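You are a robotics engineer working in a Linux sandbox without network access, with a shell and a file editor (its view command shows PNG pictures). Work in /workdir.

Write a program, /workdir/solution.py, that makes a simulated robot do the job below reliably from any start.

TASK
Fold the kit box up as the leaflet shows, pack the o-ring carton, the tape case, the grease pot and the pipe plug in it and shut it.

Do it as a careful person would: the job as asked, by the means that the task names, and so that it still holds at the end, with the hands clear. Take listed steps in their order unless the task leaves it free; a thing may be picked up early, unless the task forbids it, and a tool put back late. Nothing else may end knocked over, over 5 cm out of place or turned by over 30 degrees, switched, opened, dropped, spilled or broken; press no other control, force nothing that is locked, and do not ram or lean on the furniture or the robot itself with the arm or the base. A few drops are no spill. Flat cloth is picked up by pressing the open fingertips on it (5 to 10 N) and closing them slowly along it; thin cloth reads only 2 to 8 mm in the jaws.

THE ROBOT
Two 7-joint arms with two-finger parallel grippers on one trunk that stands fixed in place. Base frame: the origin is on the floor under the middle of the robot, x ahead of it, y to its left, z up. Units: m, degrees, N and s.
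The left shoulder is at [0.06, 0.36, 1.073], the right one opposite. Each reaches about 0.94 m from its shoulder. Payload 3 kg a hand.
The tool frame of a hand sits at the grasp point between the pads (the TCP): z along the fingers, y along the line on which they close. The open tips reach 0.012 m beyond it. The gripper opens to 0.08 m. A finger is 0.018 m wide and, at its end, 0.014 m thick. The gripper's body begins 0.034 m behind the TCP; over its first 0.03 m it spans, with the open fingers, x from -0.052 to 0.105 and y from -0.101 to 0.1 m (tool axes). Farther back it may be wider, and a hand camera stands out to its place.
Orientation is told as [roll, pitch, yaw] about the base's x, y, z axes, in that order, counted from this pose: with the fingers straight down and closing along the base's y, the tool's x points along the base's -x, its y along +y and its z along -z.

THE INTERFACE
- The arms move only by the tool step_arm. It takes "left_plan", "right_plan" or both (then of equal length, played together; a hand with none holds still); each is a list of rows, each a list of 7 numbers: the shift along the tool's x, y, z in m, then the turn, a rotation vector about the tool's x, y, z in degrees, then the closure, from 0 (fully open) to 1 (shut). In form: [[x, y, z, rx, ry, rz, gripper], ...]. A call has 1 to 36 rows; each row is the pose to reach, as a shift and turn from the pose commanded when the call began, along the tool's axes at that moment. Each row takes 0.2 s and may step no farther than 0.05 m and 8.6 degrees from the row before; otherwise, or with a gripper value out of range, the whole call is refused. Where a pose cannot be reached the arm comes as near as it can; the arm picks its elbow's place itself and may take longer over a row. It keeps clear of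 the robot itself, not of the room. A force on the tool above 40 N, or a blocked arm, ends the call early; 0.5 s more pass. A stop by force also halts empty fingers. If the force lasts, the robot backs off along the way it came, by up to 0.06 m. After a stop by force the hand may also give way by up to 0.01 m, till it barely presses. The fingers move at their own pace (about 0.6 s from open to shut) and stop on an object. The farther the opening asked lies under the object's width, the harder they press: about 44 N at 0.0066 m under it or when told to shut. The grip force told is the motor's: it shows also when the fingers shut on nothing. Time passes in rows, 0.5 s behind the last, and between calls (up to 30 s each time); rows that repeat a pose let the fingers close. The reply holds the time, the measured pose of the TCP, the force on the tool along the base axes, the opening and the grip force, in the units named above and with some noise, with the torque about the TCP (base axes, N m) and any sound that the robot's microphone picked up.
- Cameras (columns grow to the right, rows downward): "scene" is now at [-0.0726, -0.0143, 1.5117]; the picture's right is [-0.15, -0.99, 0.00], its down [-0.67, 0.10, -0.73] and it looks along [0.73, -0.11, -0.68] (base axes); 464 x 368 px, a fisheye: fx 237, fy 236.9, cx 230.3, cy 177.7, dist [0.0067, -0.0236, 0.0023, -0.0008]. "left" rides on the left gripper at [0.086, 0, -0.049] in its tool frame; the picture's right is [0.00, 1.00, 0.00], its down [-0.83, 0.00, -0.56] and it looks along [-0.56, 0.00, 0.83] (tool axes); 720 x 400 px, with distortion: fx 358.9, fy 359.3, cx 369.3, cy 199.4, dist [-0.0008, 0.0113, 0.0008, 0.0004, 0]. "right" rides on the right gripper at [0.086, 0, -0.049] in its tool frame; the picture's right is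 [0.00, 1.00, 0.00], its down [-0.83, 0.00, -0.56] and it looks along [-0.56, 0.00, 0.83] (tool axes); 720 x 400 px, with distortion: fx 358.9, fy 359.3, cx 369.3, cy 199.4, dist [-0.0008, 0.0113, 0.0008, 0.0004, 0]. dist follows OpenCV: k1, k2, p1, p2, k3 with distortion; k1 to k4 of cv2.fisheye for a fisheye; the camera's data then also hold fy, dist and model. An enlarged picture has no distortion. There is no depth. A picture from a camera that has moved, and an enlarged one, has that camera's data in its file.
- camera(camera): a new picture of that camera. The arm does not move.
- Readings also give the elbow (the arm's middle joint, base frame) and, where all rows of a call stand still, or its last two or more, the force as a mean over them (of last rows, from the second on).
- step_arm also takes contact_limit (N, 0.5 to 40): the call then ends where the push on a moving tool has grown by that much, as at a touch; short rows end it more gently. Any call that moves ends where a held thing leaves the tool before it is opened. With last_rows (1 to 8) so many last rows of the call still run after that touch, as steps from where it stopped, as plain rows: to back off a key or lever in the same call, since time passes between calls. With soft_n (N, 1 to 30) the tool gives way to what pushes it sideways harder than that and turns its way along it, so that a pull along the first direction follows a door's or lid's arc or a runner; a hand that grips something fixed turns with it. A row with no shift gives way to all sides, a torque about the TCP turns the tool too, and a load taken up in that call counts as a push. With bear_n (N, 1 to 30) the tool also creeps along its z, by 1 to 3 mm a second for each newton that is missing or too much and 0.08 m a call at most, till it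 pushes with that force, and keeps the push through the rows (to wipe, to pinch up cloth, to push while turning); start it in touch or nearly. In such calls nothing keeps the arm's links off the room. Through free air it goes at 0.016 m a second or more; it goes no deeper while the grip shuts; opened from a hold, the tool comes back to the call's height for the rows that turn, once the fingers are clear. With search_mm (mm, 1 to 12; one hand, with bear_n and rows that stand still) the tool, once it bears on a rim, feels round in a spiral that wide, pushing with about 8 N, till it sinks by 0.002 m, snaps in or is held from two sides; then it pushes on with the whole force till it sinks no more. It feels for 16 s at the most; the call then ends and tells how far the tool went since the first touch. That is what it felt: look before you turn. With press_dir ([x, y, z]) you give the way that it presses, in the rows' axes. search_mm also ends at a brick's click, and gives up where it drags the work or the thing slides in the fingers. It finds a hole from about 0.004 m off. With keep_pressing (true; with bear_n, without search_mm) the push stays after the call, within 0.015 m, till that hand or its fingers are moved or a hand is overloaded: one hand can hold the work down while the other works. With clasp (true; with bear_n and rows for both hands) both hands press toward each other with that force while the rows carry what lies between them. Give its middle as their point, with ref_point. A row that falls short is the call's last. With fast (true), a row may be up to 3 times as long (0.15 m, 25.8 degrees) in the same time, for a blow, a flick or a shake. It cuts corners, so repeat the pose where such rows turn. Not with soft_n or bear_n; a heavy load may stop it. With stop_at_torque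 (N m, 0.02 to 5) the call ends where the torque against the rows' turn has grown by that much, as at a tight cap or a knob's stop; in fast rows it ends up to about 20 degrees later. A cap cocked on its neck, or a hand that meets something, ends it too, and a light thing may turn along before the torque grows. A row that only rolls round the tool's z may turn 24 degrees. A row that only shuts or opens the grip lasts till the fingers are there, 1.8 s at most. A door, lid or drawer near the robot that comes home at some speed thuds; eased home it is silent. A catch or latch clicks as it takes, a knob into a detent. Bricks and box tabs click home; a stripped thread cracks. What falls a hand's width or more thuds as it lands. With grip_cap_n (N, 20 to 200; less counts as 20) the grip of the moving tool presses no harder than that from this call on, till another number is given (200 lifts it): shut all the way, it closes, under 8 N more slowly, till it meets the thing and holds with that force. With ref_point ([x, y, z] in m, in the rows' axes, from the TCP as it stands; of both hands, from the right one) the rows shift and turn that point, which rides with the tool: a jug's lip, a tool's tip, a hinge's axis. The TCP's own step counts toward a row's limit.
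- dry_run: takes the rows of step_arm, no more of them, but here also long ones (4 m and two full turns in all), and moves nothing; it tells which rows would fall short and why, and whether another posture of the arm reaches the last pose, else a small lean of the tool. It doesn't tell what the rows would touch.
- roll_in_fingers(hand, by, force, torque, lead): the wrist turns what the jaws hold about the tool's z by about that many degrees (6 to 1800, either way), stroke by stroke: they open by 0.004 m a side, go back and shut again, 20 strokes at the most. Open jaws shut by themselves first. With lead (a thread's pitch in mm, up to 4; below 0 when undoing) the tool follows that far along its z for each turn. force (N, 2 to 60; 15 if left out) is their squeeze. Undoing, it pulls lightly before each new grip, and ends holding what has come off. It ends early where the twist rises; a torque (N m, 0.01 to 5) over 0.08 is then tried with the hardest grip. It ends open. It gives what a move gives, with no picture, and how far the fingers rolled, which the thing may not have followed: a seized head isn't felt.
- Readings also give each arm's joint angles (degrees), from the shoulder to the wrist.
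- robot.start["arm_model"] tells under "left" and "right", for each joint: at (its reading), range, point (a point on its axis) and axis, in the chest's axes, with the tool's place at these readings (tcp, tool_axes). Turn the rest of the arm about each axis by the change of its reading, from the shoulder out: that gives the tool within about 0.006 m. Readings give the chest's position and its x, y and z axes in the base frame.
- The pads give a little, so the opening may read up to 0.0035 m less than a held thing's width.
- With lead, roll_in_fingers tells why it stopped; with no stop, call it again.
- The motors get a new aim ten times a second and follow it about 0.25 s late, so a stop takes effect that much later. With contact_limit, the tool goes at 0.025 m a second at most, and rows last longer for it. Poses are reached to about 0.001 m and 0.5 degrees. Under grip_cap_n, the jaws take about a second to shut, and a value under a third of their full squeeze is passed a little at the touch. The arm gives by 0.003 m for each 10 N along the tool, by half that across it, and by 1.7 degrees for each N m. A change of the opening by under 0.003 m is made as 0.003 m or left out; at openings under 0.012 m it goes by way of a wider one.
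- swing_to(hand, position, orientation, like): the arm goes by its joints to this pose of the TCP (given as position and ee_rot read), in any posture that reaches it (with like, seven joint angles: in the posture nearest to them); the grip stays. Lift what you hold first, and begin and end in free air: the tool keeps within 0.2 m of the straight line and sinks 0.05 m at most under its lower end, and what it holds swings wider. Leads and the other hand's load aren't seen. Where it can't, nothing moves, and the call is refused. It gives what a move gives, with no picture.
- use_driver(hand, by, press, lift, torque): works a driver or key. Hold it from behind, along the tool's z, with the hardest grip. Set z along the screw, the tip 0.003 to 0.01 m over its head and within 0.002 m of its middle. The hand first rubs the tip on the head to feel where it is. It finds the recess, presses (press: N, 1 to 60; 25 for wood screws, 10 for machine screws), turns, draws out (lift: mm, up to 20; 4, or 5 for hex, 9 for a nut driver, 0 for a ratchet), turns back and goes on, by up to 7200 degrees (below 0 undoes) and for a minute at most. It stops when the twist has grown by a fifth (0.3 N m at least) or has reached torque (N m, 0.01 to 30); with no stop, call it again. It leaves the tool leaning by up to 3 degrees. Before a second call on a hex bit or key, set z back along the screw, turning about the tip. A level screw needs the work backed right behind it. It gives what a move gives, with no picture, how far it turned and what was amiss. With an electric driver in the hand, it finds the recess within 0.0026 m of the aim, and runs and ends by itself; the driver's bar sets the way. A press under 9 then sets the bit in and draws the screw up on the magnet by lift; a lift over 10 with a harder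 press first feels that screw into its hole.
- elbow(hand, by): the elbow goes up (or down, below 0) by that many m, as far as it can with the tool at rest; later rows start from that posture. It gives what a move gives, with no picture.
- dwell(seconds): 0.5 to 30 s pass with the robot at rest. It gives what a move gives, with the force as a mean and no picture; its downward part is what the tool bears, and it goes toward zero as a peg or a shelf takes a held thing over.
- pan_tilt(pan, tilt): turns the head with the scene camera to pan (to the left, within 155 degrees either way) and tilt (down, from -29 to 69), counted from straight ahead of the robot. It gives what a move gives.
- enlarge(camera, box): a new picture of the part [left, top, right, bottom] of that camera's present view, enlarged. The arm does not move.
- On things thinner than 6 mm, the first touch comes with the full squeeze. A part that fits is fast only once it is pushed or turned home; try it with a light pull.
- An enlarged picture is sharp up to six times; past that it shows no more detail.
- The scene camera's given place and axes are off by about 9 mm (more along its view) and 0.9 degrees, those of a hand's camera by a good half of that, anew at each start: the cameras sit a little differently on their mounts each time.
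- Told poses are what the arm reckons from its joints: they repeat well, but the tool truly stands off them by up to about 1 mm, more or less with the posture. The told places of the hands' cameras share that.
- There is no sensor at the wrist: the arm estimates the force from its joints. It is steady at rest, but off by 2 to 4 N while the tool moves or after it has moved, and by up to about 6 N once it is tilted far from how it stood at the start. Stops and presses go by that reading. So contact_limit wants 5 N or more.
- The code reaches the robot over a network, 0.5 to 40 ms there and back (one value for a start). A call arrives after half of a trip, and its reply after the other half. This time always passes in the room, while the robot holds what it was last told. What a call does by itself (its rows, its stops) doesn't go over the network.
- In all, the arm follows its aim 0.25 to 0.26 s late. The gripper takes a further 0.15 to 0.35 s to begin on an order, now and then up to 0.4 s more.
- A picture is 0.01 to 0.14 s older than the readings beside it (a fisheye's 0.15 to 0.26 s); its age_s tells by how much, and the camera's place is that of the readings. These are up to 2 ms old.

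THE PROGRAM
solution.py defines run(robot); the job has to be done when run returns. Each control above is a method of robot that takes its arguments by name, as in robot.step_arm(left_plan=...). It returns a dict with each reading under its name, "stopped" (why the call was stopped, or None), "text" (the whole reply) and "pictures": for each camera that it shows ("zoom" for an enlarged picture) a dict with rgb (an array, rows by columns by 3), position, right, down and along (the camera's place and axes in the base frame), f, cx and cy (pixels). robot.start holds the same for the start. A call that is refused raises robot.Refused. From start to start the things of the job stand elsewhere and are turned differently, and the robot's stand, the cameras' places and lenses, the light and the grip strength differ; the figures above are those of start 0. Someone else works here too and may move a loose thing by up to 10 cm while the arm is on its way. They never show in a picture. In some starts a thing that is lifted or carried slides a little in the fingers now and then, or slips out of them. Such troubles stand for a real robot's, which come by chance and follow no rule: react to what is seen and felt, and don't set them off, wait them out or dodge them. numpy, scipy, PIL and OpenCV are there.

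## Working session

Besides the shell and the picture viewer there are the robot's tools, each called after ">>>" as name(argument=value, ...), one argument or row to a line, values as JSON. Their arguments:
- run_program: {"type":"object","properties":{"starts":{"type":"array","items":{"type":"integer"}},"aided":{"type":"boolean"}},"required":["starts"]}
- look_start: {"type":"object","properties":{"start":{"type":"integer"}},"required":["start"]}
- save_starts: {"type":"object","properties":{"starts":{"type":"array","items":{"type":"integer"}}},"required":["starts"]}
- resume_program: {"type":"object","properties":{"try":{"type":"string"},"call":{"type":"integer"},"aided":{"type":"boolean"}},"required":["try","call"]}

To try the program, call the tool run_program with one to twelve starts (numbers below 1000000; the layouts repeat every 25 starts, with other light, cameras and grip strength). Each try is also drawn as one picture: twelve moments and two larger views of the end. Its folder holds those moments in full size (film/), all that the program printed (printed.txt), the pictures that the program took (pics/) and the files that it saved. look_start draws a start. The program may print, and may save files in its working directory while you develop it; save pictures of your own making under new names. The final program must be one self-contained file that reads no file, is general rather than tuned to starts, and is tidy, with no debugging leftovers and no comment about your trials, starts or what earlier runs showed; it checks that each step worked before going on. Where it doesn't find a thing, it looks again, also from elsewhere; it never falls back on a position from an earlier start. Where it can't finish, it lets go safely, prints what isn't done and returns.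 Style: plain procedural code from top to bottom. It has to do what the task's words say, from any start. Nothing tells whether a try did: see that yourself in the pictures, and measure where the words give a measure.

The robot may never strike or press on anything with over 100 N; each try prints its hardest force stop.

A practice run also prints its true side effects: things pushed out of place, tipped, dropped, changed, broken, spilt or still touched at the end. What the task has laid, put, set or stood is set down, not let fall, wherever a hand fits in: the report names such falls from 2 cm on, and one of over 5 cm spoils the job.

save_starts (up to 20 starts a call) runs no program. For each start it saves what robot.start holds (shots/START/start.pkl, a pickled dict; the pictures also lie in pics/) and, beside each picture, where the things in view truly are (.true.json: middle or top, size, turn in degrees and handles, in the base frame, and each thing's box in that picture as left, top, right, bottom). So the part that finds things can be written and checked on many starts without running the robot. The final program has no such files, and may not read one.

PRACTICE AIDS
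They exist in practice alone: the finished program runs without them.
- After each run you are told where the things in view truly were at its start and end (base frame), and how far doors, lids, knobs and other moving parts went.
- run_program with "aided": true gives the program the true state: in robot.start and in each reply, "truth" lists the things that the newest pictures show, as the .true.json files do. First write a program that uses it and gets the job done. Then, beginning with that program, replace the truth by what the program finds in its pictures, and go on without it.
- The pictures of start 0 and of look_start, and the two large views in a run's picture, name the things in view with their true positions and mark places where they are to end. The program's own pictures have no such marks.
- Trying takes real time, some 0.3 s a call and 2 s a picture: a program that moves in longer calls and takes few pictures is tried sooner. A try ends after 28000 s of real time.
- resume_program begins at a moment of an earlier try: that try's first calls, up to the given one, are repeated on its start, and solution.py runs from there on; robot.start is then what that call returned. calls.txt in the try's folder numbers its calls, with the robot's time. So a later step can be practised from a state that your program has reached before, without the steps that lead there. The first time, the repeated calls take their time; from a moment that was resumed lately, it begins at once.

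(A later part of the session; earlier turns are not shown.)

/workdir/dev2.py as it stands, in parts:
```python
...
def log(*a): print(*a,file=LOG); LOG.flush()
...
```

>>> run_program(
  starts=[406,405,403,410],
  aided=true,
)

```text
start 406: the program ran to its end; ended at 386 s after 162 calls; force stops 0; side effects: none; picture: runs/068_start406/film.png
truly, at the start (base frame, m): kit box middle [0.605, -0.089, 0.761], turned 50.0 degrees; o-ring carton middle [0.85, -0.279, 0.775], turned -43.0 degrees; kit box inside top [0.604, -0.087, 0.763], turned 50.0 degrees; tape case middle [0.917, -0.344, 0.774], turned -43.0 degrees; grease pot middle [0.793, -0.341, 0.775], turned -43.0 degrees; pipe plug middle [0.861, -0.404, 0.775], turned -28.0 degrees; kit box lid middle [0.454, 0.037, 0.761], turned to -0.0 degrees (shut 90.0, open 0.0); kit box right lid wing middle [0.516, 0.116, 0.761], turned to 0.0 degrees (shut 90.0, open 0.0); kit box lid flap middle [0.384, 0.095, 0.761], turned to 0.0 degrees (shut 90.0, open 0.0); kit box back wall middle [0.528, -0.024, 0.761], turned to 0.0 degrees (shut 90.0, open 0.0); kit box right back ear middle [0.599, 0.06, 0.761], turned to -0.0 degrees (shut 90.0, open 0.0); kit box left lid wing middle [0.388, -0.038, 0.761], turned to 0.0 degrees (shut 90.0, open 0.0); kit box left back ear middle [0.458, -0.109, 0.761], turned to -0.0 degrees (shut 90.0, open 0.0); kit box right side middle [0.676, -0.003, 0.761], turned to -0.0 degrees (shut 90.0, open 0.0); clear check valve middle [0.724, 0.158, 0.791], turned 21.0 degrees; inlet union nut middle [0.702, 0.215, 0.791], turned -159.0 degrees
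truly, at the end (base frame, m): kit box middle [0.616, -0.134, 0.761], turned 45.0 degrees; kit box wall top middle [0.668, -0.186, 0.81], turned to 89.0 degrees (shut 90.0, open 0.0); kit box front wall middle [0.67, -0.189, 0.786], turned to 89.4 degrees (shut 90.0, open 0.0); kit box lid flap middle [0.662, -0.18, 0.789], turned to 86.9 degrees (shut 90.0, open 0.0); kit box lid middle [0.611, -0.129, 0.809], turned to 92.8 degrees (shut 90.0, open 0.0); kit box back wall middle [0.561, -0.079, 0.786], turned to 87.4 degrees (shut 90.0, open 0.0); kit box left lid wing middle [0.556, -0.188, 0.791], turned to 96.7 degrees (shut 90.0, open 0.0); kit box right lid wing middle [0.67, -0.074, 0.791], turned to 94.7 degrees (shut 90.0, open 0.0); kit box left side middle [0.554, -0.195, 0.786], turned to 90.1 degrees (shut 90.0, open 0.0); kit box right side middle [0.677, -0.073, 0.786], turned to 89.6 degrees (shut 90.0, open 0.0); green goods tray middle [0.855, -0.341, 0.766], turned -43.0 degrees; blue parts tray middle [0.948, -0.148, 0.77], turned -43.0 degrees; outlet tailpiece middle [0.753, 0.084, 0.791], turned -159.0 degrees; outlet union nut middle [0.746, 0.101, 0.791], turned 21.0 degrees; clear check valve middle [0.724, 0.158, 0.791], turned 21.0 degrees; inlet union nut middle [0.702, 0.215, 0.791], turned -159.0 degrees
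truly, parts that move: kit box lid turns from 90 (shut) to 0 (open) degrees: -0 at the start, -0.2 to 92.8 on the way, 92.8 at the end; kit box right lid wing turns from 90 (shut) to 0 (open) degrees: 0 at the start, 0 to 165 on the way, 94.7 at the end; kit box lid flap turns from 90 (shut) to 0 (open) degrees: 0 at the start, 0 to 94 on the way, 86.9 at the end; kit box back wall turns from 90 (shut) to 0 (open) degrees: 0 at the start, -0.5 to 90.5 on the way, 87.4 at the end; kit box right back ear turns from 90 (shut) to 0 (open) degrees: -0 at the start, -28.5 to 89.4 on the way, 89.4 at the end; kit box left lid wing turns from 90 (shut) to 0 (open) degrees: 0 at the start, 0 to 167 on the way, 96.7 at the end; kit box left back ear turns from 90 (shut) to 0 (open) degrees: -0 at the start, -30.9 to 90.1 on the way, 89.4 at the end; kit box right side turns from 90 (shut) to 0 (open) degrees: -0 at the start, -0 to 144.2 on the way, 89.6 at the end
The box is folded, packed and shut.

start 405: the program ran to its end; ended at 393 s after 167 calls; force stops 0; side effects: none; picture: runs/068_start405/film.png
truly, at the start (base frame, m): kit box middle [0.543, -0.096, 0.761], turned 56.0 degrees; o-ring carton middle [0.826, -0.318, 0.775], turned -45.0 degrees; kit box inside top [0.541, -0.095, 0.763], turned 56.0 degrees; tape case middle [0.891, -0.385, 0.774], turned -45.0 degrees; grease pot middle [0.767, -0.378, 0.775], turned -45.0 degrees; pipe plug middle [0.833, -0.444, 0.775], turned -30.0 degrees; kit box right side middle [0.605, -0.005, 0.761], turned to -0.0 degrees (shut 90.0, open 0.0); kit box right back ear middle [0.523, 0.051, 0.761], turned to -0.0 degrees (shut 90.0, open 0.0); outlet tailpiece middle [0.717, 0.048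, 0.791], turned -159.0 degrees; outlet union nut middle [0.711, 0.066, 0.791], turned 21.0 degrees; kit box back wall middle [0.46, -0.039, 0.761], turned to 0.0 degrees (shut 90.0, open 0.0); kit box right front ear middle [0.69, -0.063, 0.761], turned to 0.0 degrees (shut 90.0, open 0.0); clear check valve middle [0.689, 0.123, 0.791], turned 21.0 degrees; kit box front wall middle [0.626, -0.153, 0.761], turned to 0.0 degrees (shut 90.0, open 0.0); kit box wall top middle [0.648, -0.169, 0.761], turned to 0.0 degrees (shut 90.0, open 0.0); kit box left side middle [0.48, -0.188, 0.761], turned to -0.0 degrees (shut 90.0, open 0.0)
truly, at the end (base frame, m): kit box middle [0.582, -0.174, 0.761], turned 45.0 degrees; kit box wall top middle [0.634, -0.226, 0.81], turned to 88.9 degrees (shut 90.0, open 0.0); kit box front wall middle [0.637, -0.228, 0.786], turned to 89.4 degrees (shut 90.0, open 0.0); kit box lid flap middle [0.628, -0.22, 0.789], turned to 86.6 degrees (shut 90.0, open 0.0); kit box lid middle [0.577, -0.169, 0.809], turned to 93.1 degrees (shut 90.0, open 0.0); kit box back wall middle [0.527, -0.12, 0.786], turned to 87.4 degrees (shut 90.0, open 0.0); kit box left lid wing middle [0.523, -0.228, 0.791], turned to 96.8 degrees (shut 90.0, open 0.0); kit box left side middle [0.521, -0.236, 0.786], turned to 89.6 degrees (shut 90.0, open 0.0); kit box right lid wing middle [0.636, -0.114, 0.791], turned to 93.7 degrees (shut 90.0, open 0.0); kit box right side middle [0.643, -0.113, 0.786], turned to 89.6 degrees (shut 90.0, open 0.0); green goods tray middle [0.829, -0.38, 0.766], turned -45.0 degrees; blue parts tray middle [0.912, -0.183, 0.77], turned -43.0 degrees; outlet tailpiece middle [0.717, 0.048, 0.791], turned -159.0 degrees; outlet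 union nut middle [0.711, 0.066, 0.791], turned 21.0 degrees; clear check valve middle [0.689, 0.123, 0.791], turned 21.0 degrees; inlet union nut middle [0.667, 0.18, 0.791], turned -159.0 degrees
truly, parts that move: kit box right side turns from 90 (shut) to 0 (open) degrees: -0 at the start, -0 to 143.4 on the way, 89.6 at the end; kit box right back ear turns from 90 (shut) to 0 (open) degrees: -0 at the start, -28.8 to 89.4 on the way, 89.4 at the end; kit box back wall turns from 90 (shut) to 0 (open) degrees: 0 at the start, -0.2 to 90.5 on the way, 87.4 at the end; kit box right front ear turns from 90 (shut) to 0 (open) degrees: 0 at the start, -30.8 to 89.9 on the way, 89.6 at the end; kit box front wall turns from 90 (shut) to 0 (open) degrees: 0 at the start, 0 to 90.4 on the way, 89.4 at the end; kit box wall top turns from 90 (shut) to 0 (open) degrees: 0 at the start, 0 to 97.7 on the way, 88.9 at the end; kit box left side turns from 90 (shut) to 0 (open) degrees: -0 at the start, -0 to 149.9 on the way, 89.6 at the end; kit box lid turns from 90 (shut) to 0 (open) degrees: -0 at the start, -0 to 93.1 on the way, 93.1 at the end
The box is folded, packed and shut.

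start 403: the program ran to its end; ended at 406 s after 178 calls; force stops 0; side effects: none; picture: runs/068_start403/film.png
truly, at the start (base frame, m): kit box middle [0.546, -0.146, 0.761], turned 71.0 degrees; o-ring carton middle [0.79, -0.375, 0.775], turned -46.0 degrees; kit box inside top [0.545, -0.146, 0.763], turned 71.0 degrees; tape case middle [0.853, -0.443, 0.774], turned -46.0 degrees; grease pot middle [0.73, -0.433, 0.775], turned -46.0 degrees; pipe plug middle [0.794, -0.5, 0.775], turned -31.0 degrees; kit box right lid wing middle [0.39, 0.013, 0.761], turned to 0.0 degrees (shut 90.0, open 0.0); kit box lid middle [0.361, -0.083, 0.761], turned to -0.0 degrees (shut 90.0, open 0.0); kit box right back ear middle [0.487, -0.009, 0.761], turned to -0.0 degrees (shut 90.0, open 0.0); kit box back wall middle [0.451, -0.114, 0.761], turned to 0.0 degrees (shut 90.0, open 0.0); kit box left side middle [0.51, -0.251, 0.761], turned to -0.0 degrees (shut 90.0, open 0.0); kit box lid flap middle [0.275, -0.053, 0.761], turned to 0.0 degrees (shut 90.0, open 0.0); kit box left back ear middle [0.416, -0.218, 0.761], turned to 0.0 degrees (shut 90.0, open 0.0); kit box left lid wing middle [0.325, -0.176, 0.761], turned to 0.0 degrees (shut 90.0, open 0.0); kit box right side middle [0.582, -0.041, 0.761], turned to -0.0 degrees (shut 90.0, open 0.0); kit box left front ear middle [0.607, -0.284, 0.761], turned to 0.0 degrees (shut 90.0, open 0.0)
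truly, at the end (base frame, m): kit box middle [0.546, -0.21, 0.761], turned 46.0 degrees; kit box wall top middle [0.599, -0.26, 0.81], turned to 89.5 degrees (shut 90.0, open 0.0); kit box front wall middle [0.601, -0.263, 0.786], turned to 89.4 degrees (shut 90.0, open 0.0); kit box lid flap middle [0.593, -0.255, 0.79], turned to 86.9 degrees (shut 90.0, open 0.0); kit box lid middle [0.541, -0.205, 0.809], turned to 92.7 degrees (shut 90.0, open 0.0); kit box back wall middle [0.49, -0.156, 0.786], turned to 87.4 degrees (shut 90.0, open 0.0); kit box left lid wing middle [0.488, -0.264, 0.791], turned to 96.5 degrees (shut 90.0, open 0.0); kit box left side middle [0.486, -0.272, 0.786], turned to 90.2 degrees (shut 90.0, open 0.0); kit box right lid wing middle [0.598, -0.149, 0.791], turned to 96.6 degrees (shut 90.0, open 0.0); kit box right side middle [0.606, -0.147, 0.786], turned to 89.6 degrees (shut 90.0, open 0.0); green goods tray middle [0.791, -0.437, 0.766], turned -46.0 degrees; blue parts tray middle [0.877, -0.219, 0.77], turned -43.0 degrees; outlet tailpiece middle [0.682, 0.013, 0.791], turned -159.0 degrees; outlet union nut middle [0.675, 0.03, 0.791], turned 21.0 degrees; clear check valve middle [0.653, 0.087, 0.791], turned 21.0 degrees; inlet union nut middle [0.631, 0.144, 0.791], turned -159.0 degrees
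truly, parts that move: kit box right lid wing turns from 90 (shut) to 0 (open) degrees: 0 at the start, 0 to 165.2 on the way, 96.6 at the end; kit box lid turns from 90 (shut) to 0 (open) degrees: -0 at the start, -0 to 92.7 on the way, 92.7 at the end; kit box right back ear turns from 90 (shut) to 0 (open) degrees: -0 at the start, -28.9 to 89.4 on the way, 89.4 at the end; kit box back wall turns from 90 (shut) to 0 (open) degrees: 0 at the start, -0.4 to 90.5 on the way, 87.4 at the end; kit box left side turns from 90 (shut) to 0 (open) degrees: -0 at the start, -0 to 148.8 on the way, 90.2 at the end; kit box lid flap turns from 90 (shut) to 0 (open) degrees: 0 at the start, 0 to 98.9 on the way, 86.9 at the end; kit box left back ear turns from 90 (shut) to 0 (open) degrees: 0 at the start, -31.6 to 90.1 on the way, 89.4 at the end; kit box left lid wing turns from 90 (shut) to 0 (open) degrees: 0 at the start, 0 to 165.5 on the way, 96.5 at the end
The box is folded, packed and shut.

start 410: the program ran to its end; ended at 394 s after 162 calls; force stops 0; side effects: none; picture: runs/068_start410/film.png
truly, at the start (base frame, m): kit box middle [0.612, -0.036, 0.761], turned 46.0 degrees; o-ring carton middle [0.823, -0.21, 0.775], turned -42.0 degrees; kit box inside top [0.611, -0.034, 0.763], turned 46.0 degrees; tape case middle [0.891, -0.274, 0.774], turned -42.0 degrees; grease pot middle [0.767, -0.273, 0.775], turned -42.0 degrees; pipe plug middle [0.836, -0.335, 0.775], turned -27.0 degrees; outlet union nut middle [0.746, 0.171, 0.791], turned 21.0 degrees; outlet tailpiece middle [0.753, 0.154, 0.791], turned -159.0 degrees; clear check valve middle [0.724, 0.228, 0.791], turned 21.0 degrees; kit box right back ear middle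 [0.617, 0.113, 0.761], turned to -0.0 degrees (shut 90.0, open 0.0); kit box right lid wing middle [0.539, 0.175, 0.761], turned to 0.0 degrees (shut 90.0, open 0.0); inlet union nut middle [0.702, 0.286, 0.791], turned -159.0 degrees; kit box right side middle [0.689, 0.044, 0.761], turned to -0.0 degrees (shut 90.0, open 0.0); inlet tailpiece middle [0.696, 0.303, 0.791], turned 21.0 degrees; kit box back wall middle [0.54, 0.035, 0.761], turned to 0.0 degrees (shut 90.0, open 0.0); kit box lid middle [0.471, 0.101, 0.761], turned to -0.0 degrees (shut 90.0, open 0.0)
truly, at the end (base frame, m): kit box middle [0.62, -0.063, 0.761], turned 45.0 degrees; kit box wall top middle [0.672, -0.115, 0.81], turned to 88.9 degrees (shut 90.0, open 0.0); kit box front wall middle [0.674, -0.118, 0.786], turned to 89.4 degrees (shut 90.0, open 0.0); kit box lid flap middle [0.666, -0.109, 0.792], turned to 87.7 degrees (shut 90.0, open 0.0); kit box back wall middle [0.565, -0.009, 0.786], turned to 87.3 degrees (shut 90.0, open 0.0); kit box lid middle [0.615, -0.058, 0.811], turned to 91.8 degrees (shut 90.0, open 0.0); kit box left lid wing middle [0.56, -0.118, 0.792], turned to 95.4 degrees (shut 90.0, open 0.0); kit box left side middle [0.559, -0.125, 0.786], turned to 90.0 degrees (shut 90.0, open 0.0); kit box right lid wing middle [0.674, -0.003, 0.792], turned to 94.0 degrees (shut 90.0, open 0.0); kit box right side middle [0.681, -0.002, 0.786], turned to 89.5 degrees (shut 90.0, open 0.0); green goods tray middle [0.828, -0.271, 0.766], turned -42.0 degrees; blue parts tray middle [0.948, -0.078, 0.77], turned -43.0 degrees; outlet tailpiece middle [0.753, 0.154, 0.791], turned -159.0 degrees; outlet union nut middle [0.746, 0.171, 0.791], turned 21.0 degrees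; clear check valve middle [0.724, 0.228, 0.791], turned 21.0 degrees; inlet union nut middle [0.702, 0.286, 0.791], turned -159.0 degrees
truly, parts that move: kit box right back ear turns from 90 (shut) to 0 (open) degrees: -0 at the start, -29 to 89.4 on the way, 89.4 at the end; kit box right lid wing turns from 90 (shut) to 0 (open) degrees: 0 at the start, 0 to 164.6 on the way, 94 at the end; kit box right side turns from 90 (shut) to 0 (open) degrees: -0 at the start, -0 to 143.4 on the way, 89.5 at the end; kit box back wall turns from 90 (shut) to 0 (open) degrees: 0 at the start, -0.3 to 90.5 on the way, 87.3 at the end; kit box lid turns from 90 (shut) to 0 (open) degrees: -0 at the start, -0 to 92.1 on the way, 91.8 at the end; kit box front wall turns from 90 (shut) to 0 (open) degrees: 0 at the start, 0 to 90 on the way, 89.4 at the end; kit box wall top turns from 90 (shut) to 0 (open) degrees: 0 at the start, 0 to 97.5 on the way, 88.9 at the end; kit box inner wall turns from 90 (shut) to 0 (open) degrees: 0 at the start, 0 to 108.6 on the way, 90.3 at the end
The box is folded, packed and shut.
```

```bash
cd /workdir; for s in 406 405; do echo == $s; sed -n '/== 14/,$p' runs/068_start$s/log.txt | grep -v thing@ | cut -c1-230; done; grep -h -E "TROUBLE|STOP|!" runs/068_start*/log.txt | cut -c1-200 | sort | uniq -c | sort -rn | head -30
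```

```text
== 406
== 14 @141 pack the pipe plug
   grip [861 -405 11.5 169 -4.9 1.0 54] (32, 32) lean 5 stretch 701 hind 0
#142 t=342 R[363 -19.8 85] F[1 1 -0] g53.8 q[-17, 62, 24, 58, -25, 59, -162] |  box[1.4 -0.3 -0.4]
   grip [860 -405 11.5 169 -4.9 1.0 54] (32, 32) lean 5 stretch 699 hind 0
#144 t=343 R[363 -17.6 38] F[1 1 2] g53.8 q[-16, 67, 23, 55, -26, 57, -162] |  box[1.4 -0.3 -0.4]
#145 t=345 R[365 -17.0 11.9] F[1 1 1] g53.8 q[-15, 71, 22, 52, -26, 56, -162] |  box[1.4 -0.3 -0.4]
#146 t=349 R[365 -17.1 11.8] F[1 1 1] g31.2 q[-15, 71, 22, 52, -26, 56, -163] |  box[1.4 -0.3 -0.4]
#147 t=352 R[117 -39 72] F[1 1 1] g31.2 q[-12, 33, 23, 111, -19, 40, -111] |  box[1.4 -0.3 -0.4]
   look@149 moved [0.1 -0.2 0.1] sup 0.55 err [-0.9 1.1 0.6] home 4
   look@149 moved [0.2 -1.2 0.2] sup 0.48 err [-1.5 0.3 0.6] home 3
#150 t=354 R[35 -39 22.2] F[2 1 0] g31.1 q[-5, 34, 22, 119, -23, 31, -101] |  box[1.4 -0.1 -0.6]
#151 t=356 R[35 -39 11.1] F[2 2 4] g31.1 q[-4, 36, 21, 118, -24, 30, -100] |  box[1.4 -0.1 -0.6]
#152 t=359 R[34 -39 90] F[2 1 1] g40.0 q[-9, 26, 26, 121, -18, 38, -104] |  box[1.4 -0.1 -0.6]
#153 t=361 R[20.2 0.2 150] F[1 -0 -0] g80.0 q[-7, 24, 29, 113, -15, 47, -104] |  box[1.4 -0.1 -0.6]
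== 15 @154 shut the lid
#155 t=362 R[70 -0.1 121] F[2 1 1] g80.0 q[-8, 30, 26, 108, -18, 46, -107] |  box[1.4 -0.1 -0.6]
   look@156 moved [-1.2 -0.5 -0.1] sup 0.88 err [-2.0 1.6 0.5] home 4
#157 t=369 L[-5.9 -110 77] F[-2 -1 3] g79.8 q[34, 44, 17, 96, -27, 26, 23] R[88 -110 38] F[4 1 0] g80.0 q[-25, 35, 31, 117, -3, 46, -129] | BW=90 LBE=90 lid=69 box[1.1 0.3 0.5]
#158 t=375 L[-2.6 -110 64] F[-3 -0 4] g79.8 q[35, 45, 16, 95, -28, 25, 23] R[76 10.0 57] F[5 -0 2] g80.0 q[-34, 57, 57, 100, -48, 57, -93] | flap=94 lid=83 box[1.1 -1.1 0.5]
#159 t=382 L[0.6 -110 50] F[-2 -2 14] g79.8 q[37, 47, 15, 93, -29, 24, 24] R[112 9.5 66] F[3 -0 0] g80.0 q[-34, 58, 57, 95, -46, 60, -97] | flap=88 lid=92 box[1.8 -0.4 0.5]
#160 t=385 L[-170 -0.2 130] F[2 -0 1] g79.8 q[15, 19, 25, 122, -13, 40, 3] R[130 0.0 100] F[1 1 -0] g80.0 q[-35, 52, 56, 98, -50, 59, -95] | BW=87 RBE=89 box[1.8 -0.4 0.5]
   look@162 moved [0.1 -1.4 0.2] sup 0.62 BW=90(0.3) lid=90(0.2) err [-2.0 0.6 -0.3] home 2
real 786
== 405
== 14 @146 pack the pipe plug
   grip [834 -446 11.0 166 -0.0 0.0 54] (32, 32) lean 0 stretch 696 hind 0
#147 t=350 R[371 -12.7 86] F[0 -2 -2] g54.0 q[-14, 59, 13, 59, -13, 64, -167] |  box[-0.6 0.9 0.1]
   grip [832 -445 11.0 166 -0.0 0.0 54] (32, 32) lean 0 stretch 694 hind 0
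#149 t=352 R[370 -13.9 37] F[-1 -0 1] g54.0 q[-14, 64, 13, 58, -14, 60, -166] |  box[-0.6 0.9 0.1]
#150 t=354 R[370 -14.3 10.9] F[-0 0 1] g54.0 q[-14, 66, 13, 57, -14, 58, -167] |  box[-0.6 0.9 0.1]
#151 t=358 R[370 -14.0 12.3] F[-1 -1 2] g31.2 q[-14, 66, 13, 57, -14, 58, -167] |  box[-0.6 0.9 0.1]
#152 t=360 R[116 -40 71] F[-0 -0 -1] g31.2 q[-3, 26, 10, 121, -8, 34, -122] |  box[-0.6 0.9 0.1]
   look@154 moved [0.4 0.4 0.0] sup 0.55 err [0.3 -1.1 -0.1] home 3
#155 t=363 R[34 -40 20.8] F[0 -1 -0] g31.2 q[4, 27, 9, 129, -10, 24, -113] |  box[-1.0 0.6 0.1]
#156 t=364 R[34 -39 10.6] F[-2 -0 6] g31.2 q[5, 29, 9, 129, -11, 23, -113] |  box[-1.0 0.6 0.1]
#157 t=368 R[34 -40 90] F[0 -1 -0] g40.2 q[2, 18, 12, 131, -7, 32, -116] |  box[-1.0 0.6 0.1]
#158 t=369 R[19.7 -1.3 151] F[1 1 -2] g80.0 q[4, 14, 14, 124, -5, 42, -113] |  box[-1.0 0.6 0.1]
== 15 @159 shut the lid
#160 t=370 R[70 -1.0 121] F[-1 0 -1] g80.0 q[1, 21, 12, 119, -7, 40, -117] |  box[-1.0 0.6 0.1]
   look@161 moved [-0.6 0.2 -0.4] sup 0.85 err [-0.0 -0.6 -0.5] home 3
#162 t=377 L[-6.0 -110 77] F[-2 -1 1] g80.0 q[34, 47, 24, 92, -37, 30, 32] R[88 -111 39] F[2 -0 0] g80.0 q[-15, 27, 16, 125, 10, 44, -142] | BW=90 LBE=90 lid=69 box[-0.4 0.4 0.5]
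#163 t=383 L[-2.6 -110 65] F[-3 1 1] g80.0 q[34, 49, 23, 91, -38, 30, 32] R[77 9.4 58] F[2 1 -1] g80.0 q[5, 31, 7, 113, 5, 41, -127] | flap=97 lid=82 box[1.0 0.4 0.5]
#164 t=390 L[0.9 -110 50] F[-4 1 14] g80.0 q[36, 51, 21, 89, -38, 29, 33] R[112 8.6 66] F[-0 -1 -1] g80.0 q[3, 33, 6, 108, 4, 44, -129] | flap=88 LBE=92 lid=92 box[1.0 0.4 0.5]
#165 t=393 L[-170 0.1 130] F[-2 0 -1] g79.8 q[10, 22, 36, 121, -20, 42, 13] R[130 -1.0 100] F[-1 0 -1] g80.0 q[6, 27, 3, 112, -2, 41, -125] | BW=87 flap=87 LBE=89 RBE=89 box[1.0 0.4 0.5]
   look@167 moved [2.1 0.6 0.6] sup 0.80 BW=88(0.3) lid=92(0.2) err [0.9 -0.6 0.1] home 5
real 815
      4    ! heard: click, click
      1    STOP stopped in row 5 (right hand): the force on the tool changed by as much as was asked; the commanded pose now lies on the row's line, as far along as the tool go
```

```bash
cd /workdir; diff <(cut -d' ' -f1,4- runs/067_start406/calls.txt) <(cut -d' ' -f1,4- runs/068_start406/calls.txt) | head -20; paste runs/067_start406/calls.txt runs/068_start406/calls.txt | sed -n '1~6p'; ls runs/067_start406/film runs/067_start406/pics | head -100 | tr '\n' ' '
```

```text
161,169c161,162
< 161 step_arm
< 162 step_arm
< 163 step_arm
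< 164 step_arm
< 165 step_arm
< 166 step_arm
< 167 step_arm
< 168 step_arm
< 169 step_arm
---
> 161 camera
> 162 camera
1 0.1 s camera	1 0.0 s camera
7 8.8 s step_arm	7 9.0 s step_arm
13 20.8 s step_arm	13 19.5 s step_arm
19 27.7 s step_arm	19 26.5 s step_arm
25 50.8 s camera	25 49.4 s camera
31 68.8 s step_arm	31 67.3 s step_arm
37 88.2 s step_arm	37 86.2 s step_arm
43 122.4 s step_arm	43 120.2 s step_arm
49 131.0 s camera	49 128.7 s camera
55 144.7 s step_arm	55 141.9 s step_arm
61 166.5 s step_arm	61 163.6 s step_arm
67 186.9 s step_arm	67 183.9 s step_arm
73 196.3 s camera	73 193.4 s camera
79 222.3 s camera	79 219.3 s camera
85 235.6 s step_arm	85 232.6 s step_arm
91 246.3 s step_arm	91 243.6 s step_arm
97 272.3 s step_arm	97 269.4 s step_arm
103 280.2 s step_arm	103 279.1 s step_arm
109 289.1 s camera	109 288.1 s camera
115 297.3 s camera	115 296.8 s camera
121 309.1 s step_arm	121 308.6 s step_arm
127 318.1 s step_arm	127 318.7 s step_arm
133 326.8 s step_arm	133 328.7 s step_arm
139 337.1 s step_arm	139 338.4 s step_arm
145 345.3 s step_arm	145 345.0 s step_arm
151 355.9 s step_arm	151 356.0 s step_arm
157 368.7 s step_arm	157 368.8 s step_arm
163 389.2 s step_arm	
169 396.9 s step_arm	
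runs/067_start406/film: 00_0s.png 01_11s.png 02_35s.png 03_69s.png 04_98s.png 05_122s.png 06_149s.png 07_193s.png 08_236s.png 09_296s.png 10_349s.png 11_397s.png  runs/067_start406/pics: 000_left.json 000_left.png 000_right.json 000_right.png 000_scene.json 000_scene.png 001_scene.json 001_scene.png 002_left.json 002_left.png 003_right.json 003_right.png 006_left.json 006_left.png 007_right.json 007_right.png 009_right.json 009_right.png 012_left.json 012_left.png 013_right.json 013_right.png 017_left.json 017_left.png 018_right.json 018_right.png 021_left.json 021_left.png 022_right.json 022_right.png 031_left.json 031_left.png 032_right.json 032_right.png 036_left.json 036_left.png 037_right.json 037_right.png 046_left.json 046_left.png 047_right.json 047_right.png 049_left.json 049_left.png 050_right.json 050_right.png 061_left.json 061_left.png 062_right.json 062_right.png 065_left.json 065_left.png 066_right.json 066_right.png 070_left.json 070_left.png 071_right.json 071_right.png 079_right.json 079_right.png 081_left.json 081_left.png 082_right.json 082_right.png 090_left.json 090_left.png 091_right.json 091_right.png 093_left.json 093_left.png 094_right.json 094_right.png 102_left.json 102_left.png 103_right.json 103_right.png 105_left.json 105_left.png 106_right.json 106_right.png 111_left.json 111_left.png 113_left.json 113_left.png 114_right.json 
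```

```bash
cd /workdir; cat > t12.py <<'E'
import glob,re,sys
for d in sorted(glob.glob('runs/0[56]*_start*')):
    try: L=open(d+'/log.txt').read()
    except: continue
    if '== 15' not in L: continue
    part=L.split('== 15')[1].split('\n')
    qs=[re.search(r'R\[[^]]*\] F\[[^]]*\] g\S+ q(\[[^]]*\])',l) for l in part]
    qs=[eval(q.group(1)) for q in qs if q]
    s=int(d.split('start')[1])
    print(d[5:],s%25,' '.join(str(q[:3]).replace(' ','') for q in qs[:6]), 'REACH' if 'out of reach' in L else '')
E
python3 t12.py | tail -70
```

```text
056_start0 0 [2,34,22] [-16,36,28] [-15,51,42] [-16,52,41] [-16,46,39] 
056_start11 11 [24,31,-3] [9,32,3] [-23,59,54] [-24,60,54] [-25,53,53] 
056_start17 17 [16,31,7] [0,33,12] [-22,58,53] [-22,59,52] [-23,52,51] 
056_start22 22 [22,16,-11] [8,23,-10] [20,27,-10] [19,29,-12] [22,24,-16] 
057_start26 1 [-4,22,18] [-20,28,21] [4,32,9] [2,33,8] [4,28,5] 
057_start27 2 [-2,35,27] [-20,38,33] [-24,60,56] [-24,61,55] [-25,54,54] 
057_start29 4 [5,34,20] [-12,36,25] [-21,59,53] [-22,60,53] [-23,53,52] 
057_start33 8 [-2,33,26] [-20,37,33] [-20,54,48] [-20,55,48] [-21,48,46] 
057_start35 10 [12,31,11] [-4,33,17] [-21,56,50] [-22,57,51] [-23,50,50] 
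057_start43 18 [-2,34,26] [-20,37,33] [-20,54,48] [-21,55,48] [-21,48,47] 
057_start45 20 [1,34,23] [-17,37,30] [-22,58,52] [-22,59,52] [-23,52,51] 
057_start48 23 [-2,34,28] [-21,38,34] [-23,58,53] [-23,59,53] [-24,52,52] 
058_start38 13 [-24,36,44] [-42,44,48] [-36,61,60] [-36,62,60] [-38,56,61] 
059_start104 4 [-11,38,38] [-30,43,44] [-20,56,51] [-22,58,52] [-23,51,51] 
059_start106 6 [-27,39,49] [-44,47,51] [-37,65,64] [-37,66,64] [-39,60,65] 
059_start107 7 [-40,37,61] [-54,49,59] [2,31,15] [0,33,14] [2,27,11] REACH
059_start108 8 [8,31,16] [-10,33,24] [-22,55,52] [-23,56,51] [-23,49,50] 
059_start109 9 [-5,34,30] [-19,36,38] [0,44,28] [-2,44,28] [0,38,25] 
059_start112 12 [-32,30,48] [-50,40,50] [-2,32,15] [-4,33,14] [-2,28,11] 
059_start114 14 [-16,39,47] [-38,46,53] [-16,50,44] [-17,50,44] [-17,43,43] [-17,43,43] 
063_start305 5 [1,21,13] [-15,27,17] [0,32,12] [-2,33,12] [1,28,9] 
063_start309 9 [-9,37,36] [-29,42,42] [-23,59,55] [-24,60,54] [-24,53,54] 
063_start316 16 [13,32,10] [-3,34,16] [-21,58,52] [-22,58,52] [-23,52,51] 
063_start320 20 [-9,36,35] [-28,41,41] [-23,58,53] [-24,59,53] [-24,52,52] 
063_start323 23 [-9,37,36] [-28,41,41] [-21,56,51] [-22,57,50] [-22,50,49] 
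063_start325 0 [12,32,10] [12,32,10] [19,25,9] [14,30,9] [14,31,9] [-2,33,14] 
063_start331 6 [-6,30,23] [-23,35,28] [-7,36,20] 
063_start339 14 [-24,48,56] [-43,56,58] [-22,58,53] [-23,58,52] [-24,52,53] 
063_start345 20 [0,34,25] [-19,37,32] [-24,60,55] [-24,60,55] [-25,53,54] 
063_start349 24 [-2,34,28] [-21,38,34] [-23,58,53] [-23,59,53] [-24,52,52] 
063_start354 4 [1,32,23] [-17,36,30] [-24,57,53] [-24,58,53] [-25,51,52] 
063_start359 9 [17,31,6] [1,33,11] [-21,56,51] [-22,58,51] [-23,51,50] 
064_start382 7 [47,18,-36] [29,25,-30] [36,31,-30] [36,31,-30] [41,26,-35] [41,26,-35] 
064_start383 8 [4,33,20] [-14,36,27] [-22,57,52] [-23,58,52] [-24,51,51] 
064_start384 9 [23,30,-2] [6,32,6] [-22,55,50] [-22,56,50] [-24,50,50] 
064_start385 10 [15,30,6] [-1,32,12] [-24,56,52] [-25,56,51] [-25,50,50] [-25,50,50] 
064_start387 12 [-24,27,39] [-40,35,41] [-46,28,48] [-33,20,50] [-18,24,33] [-18,24,33] 
068_start403 3 [36,16,-25] [20,24,-21] [31,28,-21] [28,29,-22] [32,24,-26] 
068_start405 5 [1,21,12] [-15,27,16] [5,31,7] [3,33,6] [6,27,3] 
068_start406 6 [-8,30,26] [-25,35,31] [-34,57,57] [-34,58,57] [-35,52,56] 
068_start410 10 [24,31,-3] [7,32,5] [-21,56,50] [-22,57,50] [-22,50,49] 
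```

```bash
cd /workdir; cat kin.py; grep -rh "out of reach" runs/0[3-6]*/log.txt | cut -c1-220 | sort | uniq -c | sort -rn | head
```

```text
import numpy as np, pickle
from scipy.spatial.transform import Rotation as Rot
AM=pickle.load(open('/workdir/shots/15/start.pkl','rb'))['arm_model']
CH=np.array([0,0,1.073])
def fk(h,q):
    m=AM[h]; R=np.eye(3); t=np.zeros(3); P=[];A=[]
    for i in range(7):
        a=R@np.array(m['axis'][i]); a/=np.linalg.norm(a); p=R@np.array(m['point'][i])+t
        P.append(p+CH);A.append(a)
        Q=Rot.from_rotvec(a*np.radians(q[i]-m['at'][i])).as_matrix()
        R=Q@R; t=Q@(t-p)+p
    return R@np.array(m['tcp'])+t+CH, R@np.array(m['tool_axes']).T, np.array(P), np.array(A)
def ik(h,q,p,Rg,it=12,pull=0.0,q0=None):
    q=np.array(q,float); rng=np.array(AM[h]['range'])
    for _ in range(it):
        x,R,P,A=fk(h,q)
        e=np.r_[p-x,Rot.from_matrix(Rg@R.T).as_rotvec()*.3]
        J=np.r_[np.cross(A,x-P).T,A.T*.3]
        Ji=J.T@np.linalg.inv(J@J.T+1e-5*np.eye(6))
        dq=Ji@e
        if pull: dq+=(np.eye(7)-Ji@J)@np.radians(q0-q)*pull
        q=np.clip(q+np.degrees(dq)*min(1,.3/max(np.abs(dq).max(),1e-9)),rng[:,0],rng[:,1])
        if np.linalg.norm(e)<1e-4 and not pull: break
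    x,R,P,A=fk(h,q)
    return q,np.linalg.norm(p-x)*1000,np.degrees(Rot.from_matrix(Rg@R.T).magnitude())
def segs(h,q):
    x,R,P,A=fk(h,q); return [P[1],P[3],P[5],P[6],x-R[:,2]*.1]
def gap(ql,qr):
    def pts(s): return np.concatenate([np.linspace(s[i],s[i+1],12) for i in range(1,4)])
    a,b=pts(segs('left',ql)),pts(segs('right',qr))
    return np.linalg.norm(a[:,None]-b[None],axis=2).min()*1000
      2    ! left hand out of reach, approached as far as the arm can: row 2 (row 2: the arm would meet the other arm; short by 0.011 m and 0.0 degrees)
      1    ! right hand out of reach, approached as far as the arm can: row 10 (row 10: the arm would meet the other arm; short by 0.008 m and 0.0 degrees)
      1    ! left hand out of reach, approached as far as the arm can: row 6 (row 6: the arm would meet the other arm; short by 0.029 m and 0.0 degrees)
      1    ! left hand out of reach, approached as far as the arm can: row 2 (row 2: the arm would meet the other arm; short by 0.01 m and 0.0 degrees)
      1    ! 98 left hand out of reach, approached as far as the arm can: row 12 (row 12: the arm would meet the other arm; short by 0.005 m and 0.0 degrees)
      1    ! 94 left hand out of reach, approached as far as the arm can: row 12 (row 12: the arm would meet the other arm; short by 0.014 m and 0.0 degrees)
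      1    ! 88 left hand out of reach, approached as far as the arm can: row 6 (row 6: the arm would meet the other arm; short by 0.011 m and 2.0 degrees)
      1    ! 69 right hand out of reach, approached as far as the arm can: row 16 (row 16: the arm would meet the other arm; short by 0.003 m and 0.0 degrees)
      1    ! 116 right hand out of reach, approached as far as the arm can: row 3 (row 3: joint 2, 7 at its end (1 is at the shoulder); short by 0.017 m and 0.0 degrees)
```

```bash
cd /workdir; sed -n '/== 11/,/== 15/p' runs/068_start403/log.txt | sed -E 's/ q\[[^]]*\]//g' | cut -c1-170; grep -c . runs/068_start403/log.txt; grep "==" runs/068_start403/log.txt | tr '\n' ';'; echo; grep "==" runs/068_start406/log.txt | tr '\n' ';'
```

```text
== 11 @108 pack the o-ring carton
#109 t=290 R[283 -23.7 190] F[1 0 1] g79.9 |  box[0.7 0.5 -0.3]
   thing@110 o-ring carton 0.98 [292 54] 134 r0 err [0.4 -0.3] z15 tilt0
   thing@110 tape case 0.12 [289 67] 0 r0 err [-55 79] z14 tilt0
   thing@110 grease pot 0.97 [290 -31] 0 r0 err [-0.3 -0.7] z15 tilt0
   thing@110 pipe plug 0.97 [383 -34] 0 r0 err [-0.0 -1.4] z15 tilt0
   grip [790 -375 11.0 134 -0.0 0.0 60] (38, 56) lean 0 stretch 648 hind 0
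#111 t=292 R[293 53 86] F[-2 -0 0] g60.0 |  box[0.7 0.5 -0.3]
   thing@112 o-ring carton 0.96 [292 53] 134 r0 err [0.2 -0.6] z15 tilt0
   grip [790 -376 11.0 134 -0.0 0.0 60] (38, 56) lean 0 stretch 647 hind 0
#113 t=294 R[293 53 36] F[-0 -2 2] g60.0 |  box[0.7 0.5 -0.3]
#114 t=296 R[292 53 11.2] F[1 -2 2] g60.0 |  box[0.7 0.5 -0.3]
#115 t=299 R[292 53 11.2] F[1 -2 2] g36.7 |  box[0.7 0.5 -0.3]
#116 t=302 R[128 28.0 71] F[0 -1 0] g36.7 |  box[0.7 0.5 -0.3]
   look@118 moved [-0.2 -0.7 0.6] sup 0.43 err [-1.5 -0.2 0.9] home 5
#119 t=306 R[22.9 27.2 21.0] F[0 -2 1] g36.7 |  box[0.9 1.2 -0.9]
#120 t=307 R[23.2 27.0 10.1] F[-1 -2 5] g36.7 |  box[0.9 1.2 -0.9]
#121 t=310 R[23.2 26.4 90] F[0 -1 -1] g45.6 |  box[0.9 1.2 -0.9]
#122 t=311 R[20.6 -0.5 150] F[0 -1 1] g79.7 |  box[0.9 1.2 -0.9]
   thing@123 o-ring carton 0.94 [22.6 26.3] 134 r0 err [-1.0 -0.1] z14 tilt0
== 12 @123 pack the tape case
#124 t=314 R[283 -26.3 190] F[1 0 1] g79.7 |  box[0.9 1.2 -0.9]
   thing@125 tape case 0.00 
   thing@125 grease pot 0.98 [290 -33] 0 r0 err [-0.3 -0.7] z15 tilt0
   thing@125 pipe plug 0.97 [383 -37] 0 r0 err [0.1 -1.4] z15 tilt0
#126 t=316 R[363 49 190] F[1 -1 1] g79.7 |  box[0.9 1.2 -0.9]
   thing@127 tape case 0.98 [386 45] 0 r0 err [0.4 -1.6] z14 tilt0
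   thing@127 grease pot 0.70 [392 44] 0 r0 err [127 -16.6] z15 tilt0
   thing@127 pipe plug 0.96 [383 -38] 0 r0 err [-0.9 -1.9] z15 tilt0
   grip [854 -445 11.4 166 -3.9 1.0 74] (52, 52) lean 4 stretch 701 hind 0
#128 t=318 R[383 43 86] F[-1 -1 0] g73.7 |  box[0.9 1.2 -0.9]
   thing@129 tape case 0.96 [385 45] 0 r0 err [-0.5 -0.8] z14 tilt0
   grip [853 -444 11.4 166 -3.9 1.0 74] (52, 52) lean 4 stretch 700 hind 0
#130 t=320 R[385 45 33] F[1 -3 0] g73.7 |  box[0.9 1.2 -0.9]
#131 t=321 R[385 45 11.6] F[1 -2 1] g73.7 |  box[0.9 1.2 -0.9]
#132 t=326 R[385 45 11.7] F[1 -2 1] g51.1 |  box[0.9 1.2 -0.9]
#133 t=329 R[127 -28.7 72] F[-1 -2 -1] g50.9 |  box[0.9 1.2 -0.9]
   look@135 moved [1.6 -0.1 0.0] sup 0.38 err [-0.4 -1.4 1.0] home 6
#136 t=331 R[-25.3 -28.7 22.7] F[0 -3 0] g50.9 |  box[-0.7 1.3 -1.0]
#137 t=333 R[-26.1 -27.9 11.5] F[1 -2 8] g50.9 |  box[-0.7 1.3 -1.0]
#138 t=336 R[-27.0 -28.5 89] F[1 0 1] g60.0 |  box[-0.7 1.3 -1.0]
#139 t=338 R[20.6 -0.1 150] F[-1 0 -1] g79.9 |  box[-0.7 1.3 -1.0]
   thing@140 tape case 0.89 [-28.0 -29.3] 0 r0 err [-2.9 1.0] z13 tilt0
== 13 @140 pack the grease pot
   grip [858 -450 11.5 166 -4.8 1.2 58] (36, 36) lean 5 stretch 701 hind 0
#141 t=340 R[387 41 85] F[1 -1 -0] g57.8 |  box[-0.7 1.3 -1.0]
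   thing@142 grease pot 0.00 
#143 t=342 R[361 37 190] F[2 -0 1] g79.9 |  box[-0.7 1.3 -1.0]
   thing@144 grease pot 0.98 [289 -33] 0 r0 err [-0.2 -1.1] z15 tilt0
   thing@144 pipe plug 0.96 [382 -38] 0 r0 err [-0.6 -2.0] z15 tilt0
   grip [730 -434 11.0 166 -0.0 0.0 58] (36, 36) lean 0 stretch 591 hind 0
#145 t=343 R[288 -34 86] F[0 -1 0] g57.8 |  box[-0.7 1.3 -1.0]
   thing@146 grease pot 0.95 [289 -33] 0 r0 err [0.1 -0.8] z15 tilt0
   grip [730 -434 11.0 166 -0.0 0.0 58] (36, 36) lean 0 stretch 592 hind 0
#147 t=345 R[289 -34 35] F[1 -1 2] g57.8 |  box[-0.7 1.3 -1.0]
#148 t=346 R[289 -33 11.1] F[-1 -1 -1] g57.8 |  box[-0.7 1.3 -1.0]
#149 t=350 R[289 -34 11.0] F[-1 -1 -1] g34.8 |  box[-0.7 1.3 -1.0]
#150 t=352 R[118 36 70] F[-0 -1 0] g34.8 |  box[-0.7 1.3 -1.0]
   look@152 moved [-1.3 0.5 -0.7] sup 0.51 err [-1.0 -0.2 0.3] home 3
#153 t=355 R[-38 37 20.4] F[0 -2 1] g34.8 |  box[0.5 0.8 -0.3]
#154 t=357 R[-38 37 10.0] F[0 -4 6] g34.8 |  box[0.5 0.8 -0.3]
#155 t=360 R[-38 36 90] F[1 -1 -0] g43.9 |  box[0.5 0.8 -0.3]
#156 t=361 R[20.9 -0.7 150] F[-0 -2 -0] g79.9 |  box[0.5 0.8 -0.3]
   thing@157 grease pot 0.91 [-38 36] 0 r0 err [-0.7 -0.3] z14 tilt0
== 14 @157 pack the pipe plug
   grip [793 -502 11.0 161 -0.0 0.0 54] (32, 32) lean 0 stretch 664 hind 0
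#158 t=364 R[384 -35 85] F[-2 -2 2] g54.0 |  box[0.5 0.8 -0.3]
   thing@159 pipe plug 0.95 [382 -33] 0 r0 err [-0.6 -0.6] z15 tilt0
   grip [793 -501 11.0 161 -0.0 0.0 54] (32, 32) lean 0 stretch 664 hind 0
#160 t=365 R[383 -34 36] F[-2 -1 1] g54.0 |  box[0.5 0.8 -0.3]
#161 t=367 R[383 -33 11.1] F[1 -1 1] g54.0 |  box[0.5 0.8 -0.3]
#162 t=371 R[383 -33 11.0] F[1 -1 2] g31.2 |  box[0.5 0.8 -0.3]
#163 t=374 R[116 -40 70] F[0 0 -1] g31.2 |  box[0.5 0.8 -0.3]
   look@165 moved [0.6 -0.1 0.2] sup 0.57 err [-0.6 -0.7 0.5] home 4
#166 t=376 R[34 -39 20.4] F[1 -0 3] g31.2 |  box[-0.0 0.9 -0.5]
#167 t=378 R[34 -40 10.0] F[1 -1 4] g31.2 |  box[-0.0 0.9 -0.5]
   STOP stopped in row 5 (right hand): the force on the tool changed by as much as was asked; the commanded pose now lies on the row's line, as far along as the tool go
#168 t=380 R[33 -40 90] F[-1 -1 -2] g40.3 |  box[-0.0 -0.5 -0.5]
#169 t=382 R[19.8 0.1 150] F[0 -1 -0] g79.9 |  box[-0.0 -0.5 -0.5]
   thing@170 pipe plug 0.93 [34 -41] 0 r0 err [-1.3 0.4] z14 tilt0
== 15 @170 shut the lid
186
== 0 @0 find the blank;== 1 @3 measure its place;== 2 @11 slide it into reach;== 3 @23 fold up the right side wall;== 4 @33 fold up the left side wall;== 5 @44 fold in the ears;== 6 @55 roll the front wall over them;== 7 @68 fold up the lid's right wing;== 8 @78 fold up the lid's left wing;== 9 @88 fold up the lid's flap;== 10 @98 fold up the back wall;== 11 @108 pack the o-ring carton;== 12 @123 pack the tape case;== 13 @140 pack the grease pot;== 14 @157 pack the pipe plug;== 15 @170 shut the lid;
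== 0 @0 find the blank;== 1 @3 measure its place;== 2 @11 slide it into reach;== 3 @15 fold up the right side wall;== 4 @25 fold up the left side wall;== 5 @36 fold in the ears;== 6 @47 roll the front wall over them;== 7 @60 fold up the lid's right wing;== 8 @70 fold up the lid's left wing;== 9 @80 fold up the lid's flap;== 10 @90 fold up the back wall;== 11 @100 pack the o-ring carton;== 12 @115 pack the tape case;== 13 @128 pack the grease pot;== 14 @141 pack the pipe plug;== 15 @154 shut the lid;
```

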